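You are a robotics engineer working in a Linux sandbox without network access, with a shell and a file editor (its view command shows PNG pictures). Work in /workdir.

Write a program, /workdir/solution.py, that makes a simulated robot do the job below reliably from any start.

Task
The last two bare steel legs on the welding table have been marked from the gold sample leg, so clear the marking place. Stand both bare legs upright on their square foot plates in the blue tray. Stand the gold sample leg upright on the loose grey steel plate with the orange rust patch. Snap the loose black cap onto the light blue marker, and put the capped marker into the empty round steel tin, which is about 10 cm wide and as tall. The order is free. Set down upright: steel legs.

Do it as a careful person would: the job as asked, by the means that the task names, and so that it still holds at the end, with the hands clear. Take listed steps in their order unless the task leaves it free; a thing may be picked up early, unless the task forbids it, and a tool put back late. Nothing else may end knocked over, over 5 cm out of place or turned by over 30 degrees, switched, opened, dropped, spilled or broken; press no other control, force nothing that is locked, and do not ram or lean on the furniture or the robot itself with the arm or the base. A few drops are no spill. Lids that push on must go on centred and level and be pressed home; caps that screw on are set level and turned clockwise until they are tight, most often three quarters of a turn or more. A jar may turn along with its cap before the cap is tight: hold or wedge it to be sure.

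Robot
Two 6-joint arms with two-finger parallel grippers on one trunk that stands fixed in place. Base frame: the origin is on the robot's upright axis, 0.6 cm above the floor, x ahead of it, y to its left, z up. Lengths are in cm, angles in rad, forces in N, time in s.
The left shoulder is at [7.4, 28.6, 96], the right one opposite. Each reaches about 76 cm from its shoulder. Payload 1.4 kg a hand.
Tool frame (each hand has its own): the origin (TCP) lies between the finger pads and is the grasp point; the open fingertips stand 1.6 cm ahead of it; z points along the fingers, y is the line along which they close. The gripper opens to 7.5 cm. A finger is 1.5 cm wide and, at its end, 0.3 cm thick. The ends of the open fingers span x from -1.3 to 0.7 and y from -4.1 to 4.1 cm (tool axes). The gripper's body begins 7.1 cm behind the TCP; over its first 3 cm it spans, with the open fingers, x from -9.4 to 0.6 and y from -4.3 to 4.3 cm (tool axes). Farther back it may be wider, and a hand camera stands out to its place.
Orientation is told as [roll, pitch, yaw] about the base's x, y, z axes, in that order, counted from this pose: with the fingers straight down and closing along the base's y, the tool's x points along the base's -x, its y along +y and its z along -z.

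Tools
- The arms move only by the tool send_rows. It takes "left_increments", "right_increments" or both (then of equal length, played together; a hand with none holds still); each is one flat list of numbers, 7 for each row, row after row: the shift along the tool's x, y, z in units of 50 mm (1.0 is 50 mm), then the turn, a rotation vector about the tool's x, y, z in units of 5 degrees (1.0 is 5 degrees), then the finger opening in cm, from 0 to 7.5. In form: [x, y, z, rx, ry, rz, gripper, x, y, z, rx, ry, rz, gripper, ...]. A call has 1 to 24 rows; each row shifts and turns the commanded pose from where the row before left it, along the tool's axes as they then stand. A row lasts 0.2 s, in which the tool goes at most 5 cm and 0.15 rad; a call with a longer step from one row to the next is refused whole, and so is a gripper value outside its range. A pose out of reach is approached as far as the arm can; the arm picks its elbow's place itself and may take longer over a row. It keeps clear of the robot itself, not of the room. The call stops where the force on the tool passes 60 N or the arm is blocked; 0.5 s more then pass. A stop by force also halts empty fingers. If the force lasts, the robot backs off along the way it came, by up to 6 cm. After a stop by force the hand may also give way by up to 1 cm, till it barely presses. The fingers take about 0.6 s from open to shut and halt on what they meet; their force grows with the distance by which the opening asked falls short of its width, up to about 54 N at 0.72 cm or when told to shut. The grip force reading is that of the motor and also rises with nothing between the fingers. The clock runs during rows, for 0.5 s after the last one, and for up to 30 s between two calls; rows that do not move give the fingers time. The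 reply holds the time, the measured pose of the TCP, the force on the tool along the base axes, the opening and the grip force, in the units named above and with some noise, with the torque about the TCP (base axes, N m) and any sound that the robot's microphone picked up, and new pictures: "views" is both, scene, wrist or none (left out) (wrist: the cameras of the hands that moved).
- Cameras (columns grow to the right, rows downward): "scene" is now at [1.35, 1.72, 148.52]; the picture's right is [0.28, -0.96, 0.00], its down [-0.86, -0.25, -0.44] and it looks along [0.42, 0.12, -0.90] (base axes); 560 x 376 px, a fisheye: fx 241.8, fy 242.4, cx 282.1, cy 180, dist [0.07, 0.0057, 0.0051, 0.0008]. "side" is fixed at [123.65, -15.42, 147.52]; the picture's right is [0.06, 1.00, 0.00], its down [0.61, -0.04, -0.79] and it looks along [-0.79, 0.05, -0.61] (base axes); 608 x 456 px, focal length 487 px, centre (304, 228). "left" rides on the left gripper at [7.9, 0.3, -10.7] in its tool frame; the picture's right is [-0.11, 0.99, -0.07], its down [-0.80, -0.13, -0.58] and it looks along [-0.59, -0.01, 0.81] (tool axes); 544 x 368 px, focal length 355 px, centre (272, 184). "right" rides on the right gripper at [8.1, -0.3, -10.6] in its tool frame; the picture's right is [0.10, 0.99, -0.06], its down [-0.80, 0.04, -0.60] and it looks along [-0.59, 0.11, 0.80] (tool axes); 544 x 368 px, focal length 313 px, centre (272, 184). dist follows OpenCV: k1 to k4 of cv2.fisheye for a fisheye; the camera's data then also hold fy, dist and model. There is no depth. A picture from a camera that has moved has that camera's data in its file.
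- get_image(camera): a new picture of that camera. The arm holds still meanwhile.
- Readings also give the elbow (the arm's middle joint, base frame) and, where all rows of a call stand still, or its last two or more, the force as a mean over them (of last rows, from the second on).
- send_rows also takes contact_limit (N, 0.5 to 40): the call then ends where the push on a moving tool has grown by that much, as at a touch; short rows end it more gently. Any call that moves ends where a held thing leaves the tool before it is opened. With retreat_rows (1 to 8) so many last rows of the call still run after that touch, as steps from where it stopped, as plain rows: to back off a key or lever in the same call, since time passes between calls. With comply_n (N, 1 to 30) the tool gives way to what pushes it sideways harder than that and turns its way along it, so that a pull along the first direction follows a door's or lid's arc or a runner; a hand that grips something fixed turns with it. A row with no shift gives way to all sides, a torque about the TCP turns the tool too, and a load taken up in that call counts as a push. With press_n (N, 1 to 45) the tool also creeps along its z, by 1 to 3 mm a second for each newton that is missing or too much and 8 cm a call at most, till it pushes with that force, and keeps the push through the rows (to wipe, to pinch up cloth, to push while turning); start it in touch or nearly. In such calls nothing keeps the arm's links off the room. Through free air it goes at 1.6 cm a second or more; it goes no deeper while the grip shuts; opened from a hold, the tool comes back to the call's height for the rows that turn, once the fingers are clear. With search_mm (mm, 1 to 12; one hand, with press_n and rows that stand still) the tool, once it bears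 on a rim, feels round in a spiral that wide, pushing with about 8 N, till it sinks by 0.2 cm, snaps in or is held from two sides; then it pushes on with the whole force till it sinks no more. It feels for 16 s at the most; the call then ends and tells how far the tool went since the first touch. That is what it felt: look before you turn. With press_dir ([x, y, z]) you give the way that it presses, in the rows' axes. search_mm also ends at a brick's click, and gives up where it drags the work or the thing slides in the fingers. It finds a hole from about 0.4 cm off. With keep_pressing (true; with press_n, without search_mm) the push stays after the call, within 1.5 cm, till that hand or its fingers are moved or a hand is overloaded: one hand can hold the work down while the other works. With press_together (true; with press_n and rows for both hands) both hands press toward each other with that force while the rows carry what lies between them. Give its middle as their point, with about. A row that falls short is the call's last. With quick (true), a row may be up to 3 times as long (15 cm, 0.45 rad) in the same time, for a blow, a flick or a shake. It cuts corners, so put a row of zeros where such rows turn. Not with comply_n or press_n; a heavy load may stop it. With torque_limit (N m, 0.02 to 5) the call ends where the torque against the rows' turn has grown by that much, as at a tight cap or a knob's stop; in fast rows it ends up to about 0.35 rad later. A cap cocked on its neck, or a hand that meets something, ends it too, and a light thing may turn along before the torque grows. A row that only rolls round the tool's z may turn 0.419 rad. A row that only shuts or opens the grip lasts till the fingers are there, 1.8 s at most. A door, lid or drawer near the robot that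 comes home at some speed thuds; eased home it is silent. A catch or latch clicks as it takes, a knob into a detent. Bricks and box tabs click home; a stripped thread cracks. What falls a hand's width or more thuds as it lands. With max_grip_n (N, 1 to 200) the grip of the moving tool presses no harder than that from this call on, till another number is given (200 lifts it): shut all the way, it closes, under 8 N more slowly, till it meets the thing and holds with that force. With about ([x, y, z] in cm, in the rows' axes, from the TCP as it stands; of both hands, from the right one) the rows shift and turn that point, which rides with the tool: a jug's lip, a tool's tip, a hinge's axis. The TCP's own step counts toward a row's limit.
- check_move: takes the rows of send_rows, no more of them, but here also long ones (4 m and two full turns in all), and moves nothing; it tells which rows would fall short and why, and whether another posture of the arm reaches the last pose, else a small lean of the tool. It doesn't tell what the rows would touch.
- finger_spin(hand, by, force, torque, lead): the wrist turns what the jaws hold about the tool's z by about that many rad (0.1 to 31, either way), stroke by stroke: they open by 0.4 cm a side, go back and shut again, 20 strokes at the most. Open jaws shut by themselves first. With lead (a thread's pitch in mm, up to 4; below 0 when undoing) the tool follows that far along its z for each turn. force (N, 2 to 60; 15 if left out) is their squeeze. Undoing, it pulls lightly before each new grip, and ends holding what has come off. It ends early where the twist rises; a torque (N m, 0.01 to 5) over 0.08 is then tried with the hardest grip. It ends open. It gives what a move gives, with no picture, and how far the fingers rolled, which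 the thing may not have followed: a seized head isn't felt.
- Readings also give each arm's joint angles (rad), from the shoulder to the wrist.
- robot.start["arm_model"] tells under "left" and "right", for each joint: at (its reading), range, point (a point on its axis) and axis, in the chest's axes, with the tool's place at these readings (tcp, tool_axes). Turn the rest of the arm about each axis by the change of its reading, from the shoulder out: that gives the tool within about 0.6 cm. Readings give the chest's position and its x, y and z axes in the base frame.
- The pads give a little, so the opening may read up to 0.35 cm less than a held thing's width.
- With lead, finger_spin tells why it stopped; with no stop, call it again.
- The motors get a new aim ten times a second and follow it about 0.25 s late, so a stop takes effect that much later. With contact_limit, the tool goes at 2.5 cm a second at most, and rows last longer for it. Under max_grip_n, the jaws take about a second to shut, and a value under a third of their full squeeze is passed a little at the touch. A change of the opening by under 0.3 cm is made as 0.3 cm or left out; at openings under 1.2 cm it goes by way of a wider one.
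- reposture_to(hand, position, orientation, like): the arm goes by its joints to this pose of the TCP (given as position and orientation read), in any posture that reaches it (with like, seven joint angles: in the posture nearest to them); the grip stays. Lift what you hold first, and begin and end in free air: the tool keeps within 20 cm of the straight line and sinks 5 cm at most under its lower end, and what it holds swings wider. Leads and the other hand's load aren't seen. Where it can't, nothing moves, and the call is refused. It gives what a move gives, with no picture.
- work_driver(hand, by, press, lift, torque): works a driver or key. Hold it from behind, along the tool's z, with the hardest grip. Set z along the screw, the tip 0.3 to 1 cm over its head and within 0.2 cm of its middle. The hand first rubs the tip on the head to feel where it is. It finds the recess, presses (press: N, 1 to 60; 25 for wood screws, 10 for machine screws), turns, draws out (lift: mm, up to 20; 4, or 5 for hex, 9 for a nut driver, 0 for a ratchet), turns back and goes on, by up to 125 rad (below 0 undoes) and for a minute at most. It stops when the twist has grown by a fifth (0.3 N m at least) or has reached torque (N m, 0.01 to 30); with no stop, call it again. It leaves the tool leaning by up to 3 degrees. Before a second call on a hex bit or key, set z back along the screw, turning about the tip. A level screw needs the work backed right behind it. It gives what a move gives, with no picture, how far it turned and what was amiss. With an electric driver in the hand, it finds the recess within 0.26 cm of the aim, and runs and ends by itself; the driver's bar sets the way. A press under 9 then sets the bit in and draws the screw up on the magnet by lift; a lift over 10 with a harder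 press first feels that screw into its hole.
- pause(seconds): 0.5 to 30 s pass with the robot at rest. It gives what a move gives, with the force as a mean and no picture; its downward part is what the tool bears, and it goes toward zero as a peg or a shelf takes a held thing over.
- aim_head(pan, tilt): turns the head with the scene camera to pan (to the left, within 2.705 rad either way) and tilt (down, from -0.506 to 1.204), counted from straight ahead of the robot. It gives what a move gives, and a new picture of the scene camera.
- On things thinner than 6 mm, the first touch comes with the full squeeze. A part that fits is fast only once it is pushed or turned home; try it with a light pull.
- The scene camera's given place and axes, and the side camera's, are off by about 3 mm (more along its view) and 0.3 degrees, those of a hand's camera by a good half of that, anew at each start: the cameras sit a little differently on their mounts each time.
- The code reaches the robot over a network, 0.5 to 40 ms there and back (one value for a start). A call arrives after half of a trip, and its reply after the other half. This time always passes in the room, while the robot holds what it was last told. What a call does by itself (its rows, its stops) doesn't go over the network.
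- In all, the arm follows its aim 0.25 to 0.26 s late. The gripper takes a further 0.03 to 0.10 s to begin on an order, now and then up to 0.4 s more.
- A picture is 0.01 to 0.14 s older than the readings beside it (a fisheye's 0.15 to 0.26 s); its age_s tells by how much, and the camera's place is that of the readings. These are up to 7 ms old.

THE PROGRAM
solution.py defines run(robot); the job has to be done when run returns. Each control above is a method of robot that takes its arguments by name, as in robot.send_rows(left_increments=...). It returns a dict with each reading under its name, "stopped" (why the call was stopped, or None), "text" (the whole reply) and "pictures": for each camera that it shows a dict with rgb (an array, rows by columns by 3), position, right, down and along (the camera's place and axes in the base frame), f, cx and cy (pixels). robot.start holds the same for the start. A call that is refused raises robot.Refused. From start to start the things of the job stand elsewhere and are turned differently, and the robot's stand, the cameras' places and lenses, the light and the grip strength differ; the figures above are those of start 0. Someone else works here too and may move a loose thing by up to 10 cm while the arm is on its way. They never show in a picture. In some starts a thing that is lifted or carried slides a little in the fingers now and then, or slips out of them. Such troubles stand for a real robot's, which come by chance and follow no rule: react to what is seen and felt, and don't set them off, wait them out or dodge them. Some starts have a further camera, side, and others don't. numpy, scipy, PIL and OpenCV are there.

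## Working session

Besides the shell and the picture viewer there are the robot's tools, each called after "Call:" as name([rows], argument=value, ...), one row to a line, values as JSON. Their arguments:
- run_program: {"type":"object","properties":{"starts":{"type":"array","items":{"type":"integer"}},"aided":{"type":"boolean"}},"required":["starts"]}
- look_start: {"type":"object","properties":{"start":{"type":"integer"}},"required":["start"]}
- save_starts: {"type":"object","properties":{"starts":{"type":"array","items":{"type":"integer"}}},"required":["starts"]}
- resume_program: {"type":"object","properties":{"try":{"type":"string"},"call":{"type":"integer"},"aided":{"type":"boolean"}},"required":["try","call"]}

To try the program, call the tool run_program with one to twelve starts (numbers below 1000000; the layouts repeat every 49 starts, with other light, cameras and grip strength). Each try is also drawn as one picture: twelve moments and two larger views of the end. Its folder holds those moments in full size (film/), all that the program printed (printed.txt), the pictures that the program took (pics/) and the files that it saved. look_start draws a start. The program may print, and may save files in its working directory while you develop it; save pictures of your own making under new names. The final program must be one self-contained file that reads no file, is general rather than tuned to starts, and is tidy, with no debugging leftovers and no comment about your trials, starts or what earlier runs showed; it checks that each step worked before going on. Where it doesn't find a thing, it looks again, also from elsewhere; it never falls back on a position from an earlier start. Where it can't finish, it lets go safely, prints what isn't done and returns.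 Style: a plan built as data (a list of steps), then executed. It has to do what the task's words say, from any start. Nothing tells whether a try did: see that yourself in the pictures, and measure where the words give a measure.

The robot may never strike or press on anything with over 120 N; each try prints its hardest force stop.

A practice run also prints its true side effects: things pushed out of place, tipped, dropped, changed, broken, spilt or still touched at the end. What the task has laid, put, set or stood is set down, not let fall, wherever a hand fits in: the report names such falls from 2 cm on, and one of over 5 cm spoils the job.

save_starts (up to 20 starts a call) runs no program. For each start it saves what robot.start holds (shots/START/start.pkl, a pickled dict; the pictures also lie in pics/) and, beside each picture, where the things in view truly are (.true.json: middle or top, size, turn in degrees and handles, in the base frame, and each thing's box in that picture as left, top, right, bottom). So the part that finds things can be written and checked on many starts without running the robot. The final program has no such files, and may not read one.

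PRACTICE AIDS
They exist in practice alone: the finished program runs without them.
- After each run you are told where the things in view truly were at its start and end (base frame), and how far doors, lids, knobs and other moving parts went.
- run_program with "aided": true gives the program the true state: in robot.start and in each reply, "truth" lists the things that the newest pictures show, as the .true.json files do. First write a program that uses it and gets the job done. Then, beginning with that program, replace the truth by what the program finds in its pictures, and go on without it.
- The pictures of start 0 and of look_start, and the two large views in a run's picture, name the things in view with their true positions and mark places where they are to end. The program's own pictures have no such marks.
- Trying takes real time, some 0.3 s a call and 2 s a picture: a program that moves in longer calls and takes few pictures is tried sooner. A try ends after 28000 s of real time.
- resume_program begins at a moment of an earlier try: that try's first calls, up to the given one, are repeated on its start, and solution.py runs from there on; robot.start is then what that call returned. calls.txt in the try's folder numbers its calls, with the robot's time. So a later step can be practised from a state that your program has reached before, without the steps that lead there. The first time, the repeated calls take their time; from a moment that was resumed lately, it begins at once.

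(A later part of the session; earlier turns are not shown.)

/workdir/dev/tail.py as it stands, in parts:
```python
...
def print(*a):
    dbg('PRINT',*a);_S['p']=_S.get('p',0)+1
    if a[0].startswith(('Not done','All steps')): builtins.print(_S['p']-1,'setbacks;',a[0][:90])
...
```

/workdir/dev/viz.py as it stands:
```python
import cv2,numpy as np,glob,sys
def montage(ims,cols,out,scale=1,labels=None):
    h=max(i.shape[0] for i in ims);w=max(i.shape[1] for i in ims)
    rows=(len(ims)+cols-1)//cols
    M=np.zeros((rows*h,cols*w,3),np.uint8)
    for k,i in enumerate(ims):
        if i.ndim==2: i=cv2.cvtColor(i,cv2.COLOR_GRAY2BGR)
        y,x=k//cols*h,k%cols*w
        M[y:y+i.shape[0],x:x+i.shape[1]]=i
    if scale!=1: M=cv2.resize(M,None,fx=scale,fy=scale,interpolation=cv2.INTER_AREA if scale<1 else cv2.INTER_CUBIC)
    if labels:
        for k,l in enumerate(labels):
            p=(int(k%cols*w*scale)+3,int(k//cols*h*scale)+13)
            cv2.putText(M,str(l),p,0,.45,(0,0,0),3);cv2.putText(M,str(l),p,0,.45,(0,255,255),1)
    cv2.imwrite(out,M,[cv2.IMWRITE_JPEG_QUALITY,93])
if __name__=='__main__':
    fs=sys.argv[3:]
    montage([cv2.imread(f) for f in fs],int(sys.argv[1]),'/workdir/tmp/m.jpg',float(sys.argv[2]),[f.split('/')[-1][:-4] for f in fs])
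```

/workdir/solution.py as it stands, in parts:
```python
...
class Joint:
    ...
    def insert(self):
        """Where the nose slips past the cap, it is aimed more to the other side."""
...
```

Call:
run_program(starts=[482,484,452,436,437,438,439,441,442,443,444,445])

```text
start 482: the program ran to its end; ended at 796 s after 341 calls; force stops 0; side effects: none; picture: runs/037_start482/film.png
truly, at the start (base frame, cm): fresh steel leg middle [29.7, -46.0, 80.8], turned 62.0 degrees; blue steel tray top [61.2, -45.6, 72.1], turned 45.0 degrees; marked steel leg middle [73.9, -5.0, 80.8], turned 43.0 degrees; gold sample leg middle [33.0, -60.1, 80.8], turned 135.0 degrees; rusty plate middle [18.2, -35.2, 72.1], turned 113.0 degrees; marker middle [33.9, -30.4, 72.5], turned -118.0 degrees; quench tin middle [45.7, -6.8, 76.9], turned -4.0 degrees; marker cap middle [31.7, -20.1, 72.6], turned -136.0 degrees
truly, at the end (base frame, cm): fresh steel leg middle [57.0, -49.9, 81.2], turned 45.0 degrees; blue steel tray top [61.2, -45.6, 72.1], turned 45.0 degrees; marked steel leg middle [67.9, -43.7, 81.2], turned -44.0 degrees; gold sample leg middle [17.6, -34.9, 81.3], turned 113.0 degrees; rusty plate middle [18.2, -35.2, 72.1], turned 113.0 degrees; marker middle [45.4, -6.7, 77.5], turned -82.0 degrees; quench tin middle [45.9, -7.0, 76.9], turned -4.0 degrees; tape scrap middle [-5.7, -73.6, 72.0], its own corners [[-6.0, -71.5, 71.9], [-7.6, -74.7, 72.4], [-5.4, -75.7, 72.4], [-3.8, -72.6, 71.9]], 100% lying open; slotted angle iron middle [3.8, -84.1, 73.1], turned -73.0 degrees
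truly, parts that move: torch trigger slides from 0 (shut) to 5 (open) mm: -0 at the start, -0 to -0 on the way, -0 at the end
stand the first bare leg in the tray: the first bare leg has moved
All steps are done.

start 484: the program ran to its end; ended at 1073 s after 469 calls; force stops 0; side effects: none; picture: runs/037_start484/film.png
truly, at the start (base frame, cm): fresh steel leg middle [32.3, -52.2, 81.4], turned -27.0 degrees; blue steel tray top [59.8, -46.6, 72.7], turned -123.0 degrees; marked steel leg middle [68.9, 1.3, 81.4], turned 58.0 degrees; gold sample leg middle [55.0, -73.3, 81.4], turned -70.0 degrees; rusty plate middle [18.7, -34.9, 72.8], turned -31.0 degrees; marker middle [35.1, -33.4, 73.1], turned -141.0 degrees; quench tin middle [37.0, -5.5, 77.5], turned -123.0 degrees; marker cap middle [36.1, -19.6, 73.2], turned -133.0 degrees
truly, at the end (base frame, cm): fresh steel leg middle [56.4, -51.8, 81.8], turned 58.0 degrees; blue steel tray top [59.8, -46.6, 72.7], turned -123.0 degrees; marked steel leg middle [60.6, -40.3, 81.8], turned -33.0 degrees; gold sample leg middle [18.5, -35.0, 81.9], turned 149.0 degrees; rusty plate middle [18.7, -34.9, 72.8], turned -31.0 degrees; marker middle [38.6, -7.0, 79.8], turned -15.0 degrees; quench tin middle [37.0, -5.5, 77.5], turned -123.0 degrees; tape scrap middle [1.6, -75.1, 72.7], its own corners [[1.2, -72.9, 72.5], [-0.2, -76.2, 73.0], [2.0, -77.1, 73.0], [3.5, -73.9, 72.5]], 100% lying open; torch trigger middle [-12.0, -72.6, 61.5], slid to -0.0 (shut 0.0, open 0.5); welding torch middle [-10.9, -75.1, 61.5], turned -133.0 degrees
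truly, parts that move: torch trigger slides from 0 (shut) to 5 (open) mm: -0 at the start, -0 to -0 on the way, -0 at the end
snap the cap onto the marker: the fingers missed the marker
All steps are done.

start 452: the program ran to its end; ended at 1622 s after 674 calls; force stops 0; side effects: none; picture: runs/037_start452/film.png
truly, at the start (base frame, cm): fresh steel leg middle [27.2, -58.4, 80.8], turned -125.0 degrees; blue steel tray top [55.1, -50.1, 72.2], turned -136.0 degrees; marked steel leg middle [74.3, -20.7, 80.8], turned -32.0 degrees; gold sample leg middle [34.8, -83.5, 80.8], turned -127.0 degrees; rusty plate middle [13.9, -49.8, 72.2], turned 47.0 degrees; marker middle [26.1, -37.4, 72.6], turned -132.0 degrees; quench tin middle [37.6, -11.1, 76.9], turned 14.0 degrees; marker cap middle [29.3, -24.1, 72.6], turned -142.0 degrees
truly, at the end (base frame, cm): fresh steel leg middle [51.2, -54.6, 81.2], turned -46.0 degrees; blue steel tray top [55.1, -50.1, 72.2], turned -136.0 degrees; marked steel leg middle [62.3, -48.5, 81.2], turned -46.0 degrees; gold sample leg middle [13.1, -50.6, 81.3], turned 137.0 degrees; rusty plate middle [13.9, -49.8, 72.2], turned 47.0 degrees; marker middle [39.6, -12.6, 79.3], turned -31.0 degrees; quench tin middle [37.6, -11.1, 76.9], turned 14.0 degrees; tape scrap middle [-13.0, -73.8, 72.1], its own corners [[-13.1, -71.6, 71.9], [-15.0, -74.6, 72.4], [-13.0, -75.9, 72.4], [-11.1, -72.9, 71.9]], 100% lying open; slotted angle iron middle [-0.8, -86.8, 73.2], turned -108.0 degrees
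snap the cap onto the marker: the marker's nose didn't find into the cap
snap the cap onto the marker: the marker isn't seen before the cap
snap the cap onto the marker: the marker isn't seen before the cap
All steps are done.

start 436: the program ran to its end; ended at 732 s after 329 calls; force stops 0; side effects: none; picture: runs/037_start436/film.png
truly, at the start (base frame, cm): fresh steel leg middle [54.6, -25.2, 80.7], turned 53.0 degrees; blue steel tray top [69.3, 2.2, 72.0], turned -75.0 degrees; marked steel leg middle [60.9, 32.6, 80.7], turned -23.0 degrees; gold sample leg middle [73.6, -24.8, 80.7], turned 179.0 degrees; rusty plate middle [31.9, -13.3, 72.0], turned 176.0 degrees; marker middle [44.2, -1.4, 72.4], turned -87.0 degrees; quench tin middle [33.8, 23.7, 76.8], turned -18.0 degrees; marker cap middle [37.8, 5.0, 72.5], turned -96.0 degrees; tape scrap middle [43.9, -60.0, 72.0], its own corners [[42.4, -58.6, 71.8], [43.2, -62.0, 72.3], [45.5, -61.4, 72.3], [44.7, -58.0, 71.8]], 100% lying open; torch trigger middle [31.7, -66.3, 60.8], slid to -0.0 (shut 0.0, open 0.5)
truly, at the end (base frame, cm): fresh steel leg middle [68.3, -4.2, 81.1], turned 15.0 degrees; blue steel tray top [69.3, 2.2, 72.0], turned -75.0 degrees; marked steel leg middle [71.0, 8.6, 81.1], turned -75.0 degrees; gold sample leg middle [31.5, -13.7, 81.2], turned -95.0 degrees; rusty plate middle [31.9, -13.3, 72.0], turned 176.0 degrees; marker middle [34.3, 21.6, 79.1], turned -65.0 degrees; quench tin middle [33.8, 23.7, 76.8], turned -18.0 degrees
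truly, parts that move: torch trigger slides from 0 (shut) to 5 (open) mm: -0 at the start, -0 to -0 on the way, -0 at the end
All steps are done.

start 437: the program ran to its end; ended at 1052 s after 461 calls; force stops 0; side effects: none; picture: runs/037_start437/film.png
truly, at the start (base frame, cm): fresh steel leg middle [54.7, -28.0, 80.7], turned -173.0 degrees; blue steel tray top [76.3, -6.5, 72.0], turned -104.0 degrees; marked steel leg middle [46.9, 36.2, 80.7], turned 140.0 degrees; gold sample leg middle [75.9, -30.6, 80.7], turned -115.0 degrees; rusty plate middle [33.0, -26.2, 72.0], turned -116.0 degrees; marker middle [41.7, -8.0, 72.4], turned -88.0 degrees; quench tin middle [26.7, 17.4, 76.8], turned 121.0 degrees; marker cap middle [35.7, 0.6, 72.5], turned -92.0 degrees; tape scrap middle [46.6, -63.8, 71.9], its own corners [[44.9, -62.5, 71.8], [46.0, -65.9, 72.2], [48.3, -65.1, 72.2], [47.2, -61.7, 71.8]], 100% lying open
truly, at the end (base frame, cm): fresh steel leg middle [72.6, -12.2, 81.1], turned -120.0 degrees; blue steel tray top [76.3, -6.5, 72.0], turned -104.0 degrees; marked steel leg middle [77.9, -1.1, 81.1], turned -29.0 degrees; gold sample leg middle [32.8, -26.2, 81.2], turned -115.0 degrees; rusty plate middle [33.0, -26.2, 72.0], turned -116.0 degrees; marker middle [26.6, 15.2, 79.1], turned -87.0 degrees; quench tin middle [26.7, 17.4, 76.8], turned 121.0 degrees
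truly, parts that move: drill switch turns from 0 (shut) to 90 (open) degrees: 0 at the start, 0 to 0 on the way, 0 at the end; torch trigger slides from 0 (shut) to 5 (open) mm: -0 at the start, -0 to -0 on the way, -0 at the end; drill chuck turns from 0 (shut) to 360 (open) degrees: 0 at the start, 0 to 0 on the way, 0 at the end; drill quill slides from 0 (shut) to 53 (open) mm: -0 at the start, -0 to -0 on the way, -0 at the end; drill feed lever turns from 0 (shut) to 150 (open) degrees: -0 at the start, -0 to -0 on the way, -0 at the end
stand the first bare leg in the tray: stopped in row 6 (left hand): the held thing left the tool; the commanded pose is now the measured one
All steps are done.

start 438: the program ran to its end; ended at 1121 s after 472 calls; force stops 0; side effects: none; picture: runs/037_start438/film.png
truly, at the start (base frame, cm): fresh steel leg middle [58.6, -23.8, 79.9], turned -70.0 degrees; blue steel tray top [70.2, 17.9, 71.3], turned -16.0 degrees; marked steel leg middle [42.4, 36.8, 79.9], turned 88.0 degrees; gold sample leg middle [71.4, -22.8, 79.9], turned 83.0 degrees; rusty plate middle [30.4, -15.7, 71.3], turned 113.0 degrees; marker middle [42.7, -0.9, 71.7], turned -86.0 degrees; quench tin middle [23.9, 21.2, 76.0], turned -180.0 degrees; marker cap middle [34.9, 8.7, 71.7], turned -89.0 degrees; tape scrap middle [49.2, -55.0, 71.2], its own corners [[47.5, -53.8, 71.0], [48.8, -57.1, 71.5], [51.0, -56.2, 71.5], [49.7, -52.9, 71.0]], 100% lying open; torch trigger middle [37.8, -62.8, 60.0], slid to -0.0 (shut 0.0, open 0.5); welding torch middle [40.3, -63.9, 60.0], turned -89.0 degrees
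truly, at the end (base frame, cm): fresh steel leg middle [75.2, 16.0, 80.3], turned -16.0 degrees; blue steel tray top [70.2, 17.9, 71.3], turned -16.0 degrees; marked steel leg middle [63.4, 19.4, 80.3], turned 70.0 degrees; gold sample leg middle [29.8, -15.9, 80.4], turned 112.0 degrees; rusty plate middle [30.4, -15.7, 71.3], turned 113.0 degrees; marker middle [23.3, 19.4, 78.1], turned -67.0 degrees; quench tin middle [23.9, 21.1, 76.0], turned -180.0 degrees
truly, parts that move: torch trigger slides from 0 (shut) to 5 (open) mm: -0 at the start, -0 to -0 on the way, -0 at the end; drill switch turns from 0 (shut) to 90 (open) degrees: 0 at the start, 0 to 0 on the way, 0 at the end; drill feed lever turns from 0 (shut) to 150 (open) degrees: -0 at the start, -0 to -0 on the way, -0 at the end
stand the second bare leg in the tray: the second bare leg didn't come down where it should
All steps are done.

start 439: the program ran to its end; ended at 686 s after 313 calls; force stops 0; side effects: none; picture: runs/037_start439/film.png
truly, at the start (base frame, cm): fresh steel leg middle [60.4, -26.3, 79.9], turned 26.0 degrees; blue steel tray top [66.5, 1.8, 71.3], turned -79.0 degrees; marked steel leg middle [53.0, 29.1, 79.9], turned 108.0 degrees; gold sample leg middle [53.1, -38.0, 79.9], turned -108.0 degrees; rusty plate middle [31.3, -26.3, 71.3], turned 169.0 degrees; marker middle [42.1, -8.3, 71.7], turned -75.0 degrees; quench tin middle [42.9, 11.0, 76.0], turned 102.0 degrees; marker cap middle [33.7, -1.2, 71.7], turned -95.0 degrees; tape scrap middle [41.0, -66.1, 71.2], its own corners [[39.4, -64.7, 71.1], [40.3, -68.1, 71.5], [42.6, -67.5, 71.5], [41.7, -64.1, 71.1]], 100% lying open
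truly, at the end (base frame, cm): fresh steel leg middle [65.1, -4.6, 80.3], turned 10.0 degrees; blue steel tray top [66.5, 1.8, 71.3], turned -79.0 degrees; marked steel leg middle [62.4, 7.0, 80.3], turned -168.0 degrees; gold sample leg middle [31.4, -26.3, 80.4], turned -100.0 degrees; rusty plate middle [31.3, -26.3, 71.3], turned 169.0 degrees; marker middle [43.9, 9.7, 77.7], turned -110.0 degrees; quench tin middle [43.1, 10.7, 76.0], turned 102.0 degrees
truly, parts that move: drill switch turns from 0 (shut) to 90 (open) degrees: 0 at the start, 0 to 0 on the way, 0 at the end; torch trigger slides from 0 (shut) to 5 (open) mm: -0 at the start, -0 to -0 on the way, -0 at the end; drill chuck turns from 0 (shut) to 360 (open) degrees: 0 at the start, 0 to 0 on the way, 0 at the end
All steps are done.

start 441: the program ran to its end; ended at 799 s after 353 calls; force stops 0; side effects: none; picture: runs/037_start441/film.png
truly, at the start (base frame, cm): fresh steel leg middle [57.6, -26.6, 80.3], turned 63.0 degrees; blue steel tray top [60.6, 0.9, 71.7], turned 171.0 degrees; marked steel leg middle [56.8, 22.5, 80.3], turned 179.0 degrees; gold sample leg middle [75.5, -34.0, 80.3], turned -34.0 degrees; rusty plate middle [36.8, -28.0, 71.7], turned 10.0 degrees; marker middle [45.9, -15.1, 72.1], turned -89.0 degrees; quench tin middle [28.2, 14.0, 76.4], turned 45.0 degrees; marker cap middle [37.6, -6.5, 72.1], turned -86.0 degrees; blue steel tray middle [60.6, 0.9, 73.4], turned 171.0 degrees
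truly, at the end (base frame, cm): fresh steel leg middle [65.7, -3.2, 80.7], turned 82.0 degrees; blue steel tray top [60.6, 0.9, 71.7], turned 171.0 degrees; marked steel leg middle [54.4, -1.2, 80.7], turned 172.0 degrees; gold sample leg middle [38.2, -27.8, 80.8], turned 8.0 degrees; rusty plate middle [36.8, -28.0, 71.7], turned 10.0 degrees; marker middle [27.9, 13.3, 77.3], turned -35.0 degrees; quench tin middle [28.2, 14.0, 76.4], turned 45.0 degrees
truly, parts that move: drill switch turns from 0 (shut) to 90 (open) degrees: 0 at the start, 0 to 0 on the way, 0 at the end; drill chuck turns from 0 (shut) to 360 (open) degrees: 0 at the start, 0 to 0 on the way, 0 at the end
All steps are done.

start 442: the program ran to its end; ended at 1042 s after 435 calls; force stops 0; side effects: none; picture: runs/037_start442/film.png
truly, at the start (base frame, cm): fresh steel leg middle [52.6, -33.2, 80.1], turned -69.0 degrees; blue steel tray top [62.2, 0.4, 71.4], turned 6.0 degrees; marked steel leg middle [40.9, 36.7, 80.1], turned 93.0 degrees; gold sample leg middle [69.4, -32.4, 80.1], turned 107.0 degrees; rusty plate middle [25.1, -34.7, 71.4], turned 95.0 degrees; marker middle [38.5, -12.5, 71.8], turned -80.0 degrees; quench tin middle [36.2, 17.9, 76.2], turned 14.0 degrees; marker cap middle [30.1, -5.7, 71.9], turned -83.0 degrees; tape scrap middle [50.6, -67.7, 71.3], its own corners [[48.7, -66.7, 71.2], [50.3, -69.8, 71.6], [52.4, -68.7, 71.6], [50.8, -65.6, 71.2]], 100% lying open
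truly, at the end (base frame, cm): fresh steel leg middle [68.0, 5.8, 80.5], turned -88.0 degrees; blue steel tray top [61.8, 2.5, 71.4], turned 3.0 degrees; marked steel leg middle [56.3, 3.0, 80.5], turned 3.0 degrees; gold sample leg middle [24.6, -35.1, 80.6], turned 95.0 degrees; rusty plate middle [25.1, -34.7, 71.4], turned 95.0 degrees; marker middle [37.7, 19.8, 78.5], turned 73.0 degrees; quench tin middle [36.3, 18.1, 76.2], turned 14.0 degrees
truly, parts that move: drill switch turns from 0 (shut) to 90 (open) degrees: 0 at the start, 0 to 0 on the way, 0 at the end; drill chuck turns from 0 (shut) to 360 (open) degrees: 0 at the start, 0 to 0 on the way, 0 at the end; drill quill slides from 0 (shut) to 53 (open) mm: -0 at the start, -0 to -0 on the way, -0 at the end; drill feed lever turns from 0 (shut) to 150 (open) degrees: -0 at the start, -0 to -0 on the way, -0 at the end; torch trigger slides from 0 (shut) to 5 (open) mm: -0 at the start, -0 to -0 on the way, -0 at the end
All steps are done.

start 443: the program ran to its end; ended at 788 s after 350 calls; force stops 0; side effects: none; picture: runs/037_start443/film.png
truly, at the start (base frame, cm): fresh steel leg middle [51.8, -31.6, 81.0], turned -105.0 degrees; blue steel tray top [67.6, -3.3, 72.4], turned -90.0 degrees; marked steel leg middle [52.3, 37.5, 81.0], turned 53.0 degrees; gold sample leg middle [70.4, -25.3, 81.0], turned 2.0 degrees; rusty plate middle [30.1, -22.2, 72.4], turned 60.0 degrees; marker middle [38.5, -6.2, 72.8], turned -105.0 degrees; quench tin middle [27.0, 13.7, 77.1], turned 128.0 degrees; marker cap middle [32.5, 0.3, 72.8], turned -94.0 degrees; tape scrap middle [41.1, -64.5, 72.3], its own corners [[39.5, -63.1, 72.2], [40.4, -66.5, 72.6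], [42.7, -65.8, 72.6], [41.8, -62.4, 72.2]], 100% lying open
truly, at the end (base frame, cm): fresh steel leg middle [65.1, -9.6, 81.4], turned -15.0 degrees; blue steel tray top [67.7, -3.3, 72.4], turned -90.0 degrees; marked steel leg middle [65.6, 2.4, 81.4], turned 1.0 degrees; gold sample leg middle [30.3, -22.4, 81.5], turned 60.0 degrees; rusty plate middle [30.1, -22.2, 72.4], turned 60.0 degrees; marker middle [26.5, 11.4, 79.5], turned -89.0 degrees; quench tin middle [27.0, 13.7, 77.1], turned 128.0 degrees
truly, parts that move: drill switch turns from 0 (shut) to 90 (open) degrees: 0 at the start, 0 to 0 on the way, 0 at the end; torch trigger slides from 0 (shut) to 5 (open) mm: -0 at the start, -0 to -0 on the way, -0 at the end; drill chuck turns from 0 (shut) to 360 (open) degrees: 0 at the start, 0 to 0 on the way, 0 at the end
All steps are done.

start 444: the program ran to its end; ended at 826 s after 362 calls; force stops 0; side effects: none; picture: runs/037_start444/film.png
truly, at the start (base frame, cm): fresh steel leg middle [62.1, -25.8, 81.8], turned 20.0 degrees; blue steel tray top [73.6, -1.8, 73.2], turned 118.0 degrees; marked steel leg middle [54.4, 34.8, 81.8], turned 76.0 degrees; gold sample leg middle [74.1, -32.1, 81.8], turned -108.0 degrees; rusty plate middle [36.1, -17.0, 73.2], turned -42.0 degrees; marker middle [43.4, 0.0, 73.6], turned -75.0 degrees; quench tin middle [27.0, 15.8, 77.9], turned -28.0 degrees; marker cap middle [35.7, 5.5, 73.6], turned -91.0 degrees; tape scrap middle [47.1, -58.8, 73.1], its own corners [[45.4, -57.5, 72.9], [46.5, -60.9, 73.4], [48.8, -60.1, 73.4], [47.7, -56.7, 72.9]], 100% lying open
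truly, at the end (base frame, cm): fresh steel leg middle [74.1, -8.5, 82.2], turned 28.0 degrees; blue steel tray top [73.6, -1.8, 73.2], turned 118.0 degrees; marked steel leg middle [68.2, 1.9, 82.2], turned 29.0 degrees; gold sample leg middle [35.9, -16.7, 82.3], turned -132.0 degrees; rusty plate middle [36.1, -17.0, 73.2], turned -42.0 degrees; marker middle [26.5, 13.6, 80.2], turned -118.0 degrees; quench tin middle [27.0, 15.8, 77.9], turned -28.0 degrees
truly, parts that move: torch trigger slides from 0 (shut) to 5 (open) mm: -0 at the start, -0 to -0 on the way, -0 at the end; drill switch turns from 0 (shut) to 90 (open) degrees: 0 at the start, 0 to 0 on the way, 0 at the end
snap the cap onto the marker: the marker has moved
All steps are done.

start 445: the program ran to its end; ended at 857 s after 372 calls; force stops 0; side effects: none; picture: runs/037_start445/film.png
truly, at the start (base frame, cm): fresh steel leg middle [57.0, -33.6, 81.9], turned -83.0 degrees; blue steel tray top [69.7, 3.8, 73.2], turned 93.0 degrees; marked steel leg middle [39.8, 33.7, 81.9], turned 111.0 degrees; gold sample leg middle [70.4, -31.7, 81.9], turned -53.0 degrees; rusty plate middle [40.1, -21.9, 73.2], turned -157.0 degrees; marker middle [43.0, -11.2, 73.6], turned -95.0 degrees; quench tin middle [24.9, 20.4, 78.0], turned -111.0 degrees; marker cap middle [33.6, -1.0, 73.7], turned -85.0 degrees; tape scrap middle [51.6, -63.8, 73.2], its own corners [[49.7, -62.7, 73.0], [51.2, -65.9, 73.5], [53.4, -64.9, 73.5], [51.9, -61.7, 73.0]], 100% lying open
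truly, at the end (base frame, cm): fresh steel leg middle [67.6, -2.3, 82.3], turned -86.0 degrees; blue steel tray top [69.7, 3.8, 73.2], turned 93.0 degrees; marked steel leg middle [66.1, 9.5, 82.3], turned -177.0 degrees; gold sample leg middle [40.5, -21.8, 82.4], turned -67.0 degrees; rusty plate middle [40.1, -21.9, 73.2], turned -157.0 degrees; marker middle [25.3, 18.3, 80.2], turned -79.0 degrees; quench tin middle [24.9, 20.3, 78.0], turned -111.0 degrees
truly, parts that move: drill switch turns from 0 (shut) to 90 (open) degrees: 0 at the start, 0 to 0 on the way, 0 at the end; drill chuck turns from 0 (shut) to 360 (open) degrees: 0 at the start, 0 to 0 on the way, 0 at the end; drill quill slides from 0 (shut) to 53 (open) mm: -0 at the start, -0 to -0 on the way, -0 at the end; torch trigger slides from 0 (shut) to 5 (open) mm: -0 at the start, -0 to -0 on the way, -0 at the end; drill feed lever turns from 0 (shut) to 150 (open) degrees: -0 at the start, -0 to -0 on the way, -0 at the end
All steps are done.
```

```bash
cd /workdir && cmp solution.py runs/037_start445/solution.py && echo same && cp solution.py tmp/final_037.py; cat > tmp/tins3.py <<'E'
import json,glob,cv2,numpy as np,sys
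sys.path.insert(0,'dev')
from viz import montage
A={482:(45.9,-7,76.9),484:(37,-5.5,77.5),452:(37.6,-11.1,76.9),436:(33.8,23.7,76.8),437:(26.7,17.4,76.8),438:(23.9,21.1,76),439:(43.1,10.7,76),441:(28.2,14,76.4),442:(36.3,18.1,76.2),443:(27,13.7,77.1),444:(27,15.8,77.9),445:(24.9,20.3,78)}
B={424:(40.8,7.5,76.7),425:(34.9,13.6,76),426:(32.7,16.8,77.8),427:(27.1,9.9,76.9),428:(27.1,16.6,76.4),429:(43,14.1,77.5),430:(43,17.1,77.5),431:(42.9,24.5,77.6),432:(37.3,26.8,76.8),433:(45.7,-6.8,76.9),434:(41.8,25.1,77.5),435:(37,-5.5,77.5)}
ims=[];labels=[]
for run,T in (('037',A),('036',B)):
  for s,p in T.items():
    got=[]
    F=sorted(glob.glob(f'runs/{run}_start{s}/pics/*t.json'),key=lambda f:int(f.split('/')[-1].split('_')[0]))
    for f in F:
        j=json.load(open(f)); d=np.array(p)-np.array(j['position']); z=d@j['along']
        if z<5: continue
        u=j['cx']+j['f']*(d@j['right'])/z; v=j['cy']+j['f']*(d@j['down'])/z
        if abs(u-272)<110 and 50<v<230 and z<45: got.append((f,u,v,j['f']*8.5/z,-d[2]/np.linalg.norm(d)))
    f,u,v,r,_=max(got[-3:],key=lambda g:g[4])
    c=cv2.getRectSubPix(cv2.imread(f[:-5]+'.png'),(int(2*r),int(2*r)),(u,v))
    c=cv2.resize(c,(250,250),interpolation=cv2.INTER_CUBIC)
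    ims.append((255*(c/255.)**0.6).astype(np.uint8));labels.append(f'{s} {f.split("/")[-1][:-5]}')
montage(ims,6,'tmp/m.jpg',1,labels)
E
python3 tmp/tins3.py; python3 - <<'E'
import numpy as np
D={482:((61.2,-45.6,45),(57,-49.9,45),(67.9,-43.7,-44),(18.2,-35.2,113),(17.6,-34.9,113)),
484:((59.8,-46.6,-123),(56.4,-51.8,58),(60.6,-40.3,-33),(18.7,-34.9,-31),(18.5,-35,149)),
452:((55.1,-50.1,-136),(51.2,-54.6,-46),(62.3,-48.5,-46),(13.9,-49.8,47),(13.1,-50.6,137)),
436:((69.3,2.2,-75),(68.3,-4.2,15),(71,8.6,-75),(31.9,-13.3,176),(31.5,-13.7,-95)),
437:((76.3,-6.5,-104),(72.6,-12.2,-120),(77.9,-1.1,-29),(33,-26.2,-116),(32.8,-26.2,-115)),
438:((70.2,17.9,-16),(75.2,16,-16),(63.4,19.4,70),(30.4,-15.7,113),(29.8,-15.9,112)),
439:((66.5,1.8,-79),(65.1,-4.6,10),(62.4,7,-168),(31.3,-26.3,169),(31.4,-26.3,-100)),
441:((60.6,.9,171),(65.7,-3.2,82),(54.4,-1.2,172),(36.8,-28,10),(38.2,-27.8,8)),
442:((61.8,2.5,3),(68,5.8,-88),(56.3,3,3),(25.1,-34.7,95),(24.6,-35.1,95)),
443:((67.7,-3.3,-90),(65.1,-9.6,-15),(65.6,2.4,1),(30.1,-22.2,60),(30.3,-22.4,60)),
444:((73.6,-1.8,118),(74.1,-8.5,28),(68.2,1.9,29),(36.1,-17,-42),(35.9,-16.7,-132)),
445:((69.7,3.8,93),(67.6,-2.3,-86),(66.1,9.5,-177),(40.1,-21.9,-157),(40.5,-21.8,-67))}
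R=lambda d:np.array([[np.cos(np.radians(d)),-np.sin(np.radians(d))],[np.sin(np.radians(d)),np.cos(np.radians(d))]])
C=np.array([(x,y) for x in(-4.8,4.8) for y in(-4.8,4.8)])
def m(a,b,h): return round(float((h-abs((C@R(b[2]).T+np.subtract(b[:2],a[:2]))@R(a[2]))).min()),1)
print('margin of foot corners: tray, tray, plate')
for s,(t,a,b,p,g) in D.items(): print(s,m(t,a,np.array((14.7,11.7))),m(t,b,np.array((14.7,11.7))),m(p,g,np.array((7.5,5.5))))
E
```

```text
same
margin of foot corners: tray, tray, plate
482 3.9 3.4 0.3
484 3.6 4.1 0.5
452 4.0 3.0 0.7
436 4.0 3.6 0.2
437 2.3 3.2 0.4
438 4.6 2.6 -0.0
439 3.8 3.8 0.6
441 3.6 3.8 0.5
442 3.5 4.4 0.2
443 2.5 4.1 0.4
444 3.7 3.8 0.6
445 3.8 3.6 0.6
```

View /workdir/tmp/m.jpg

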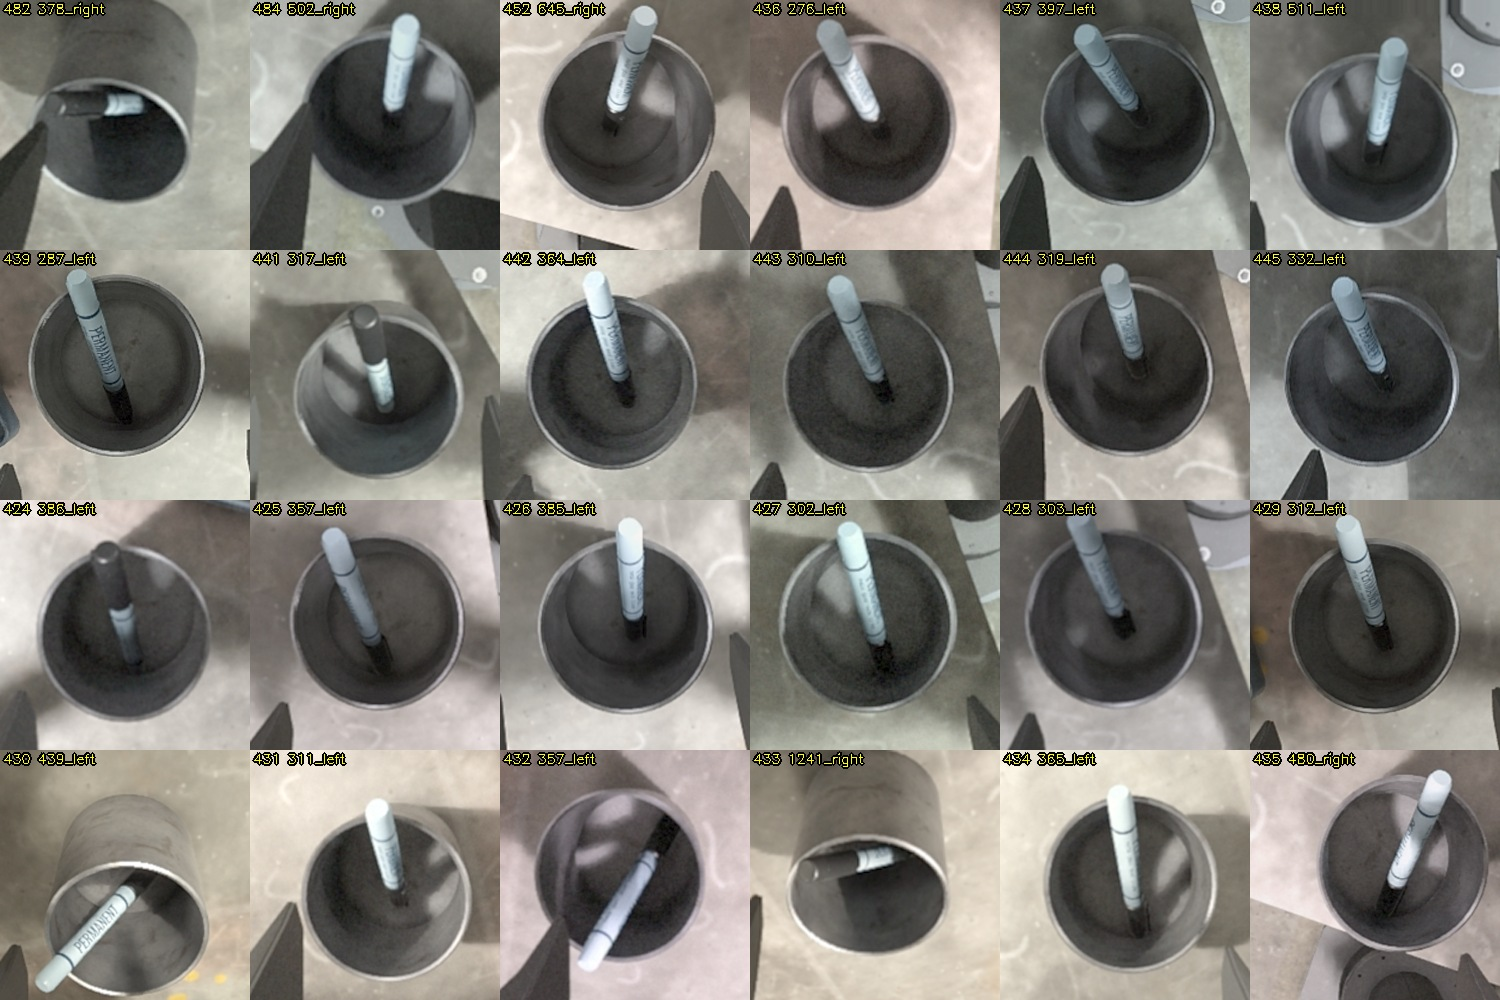

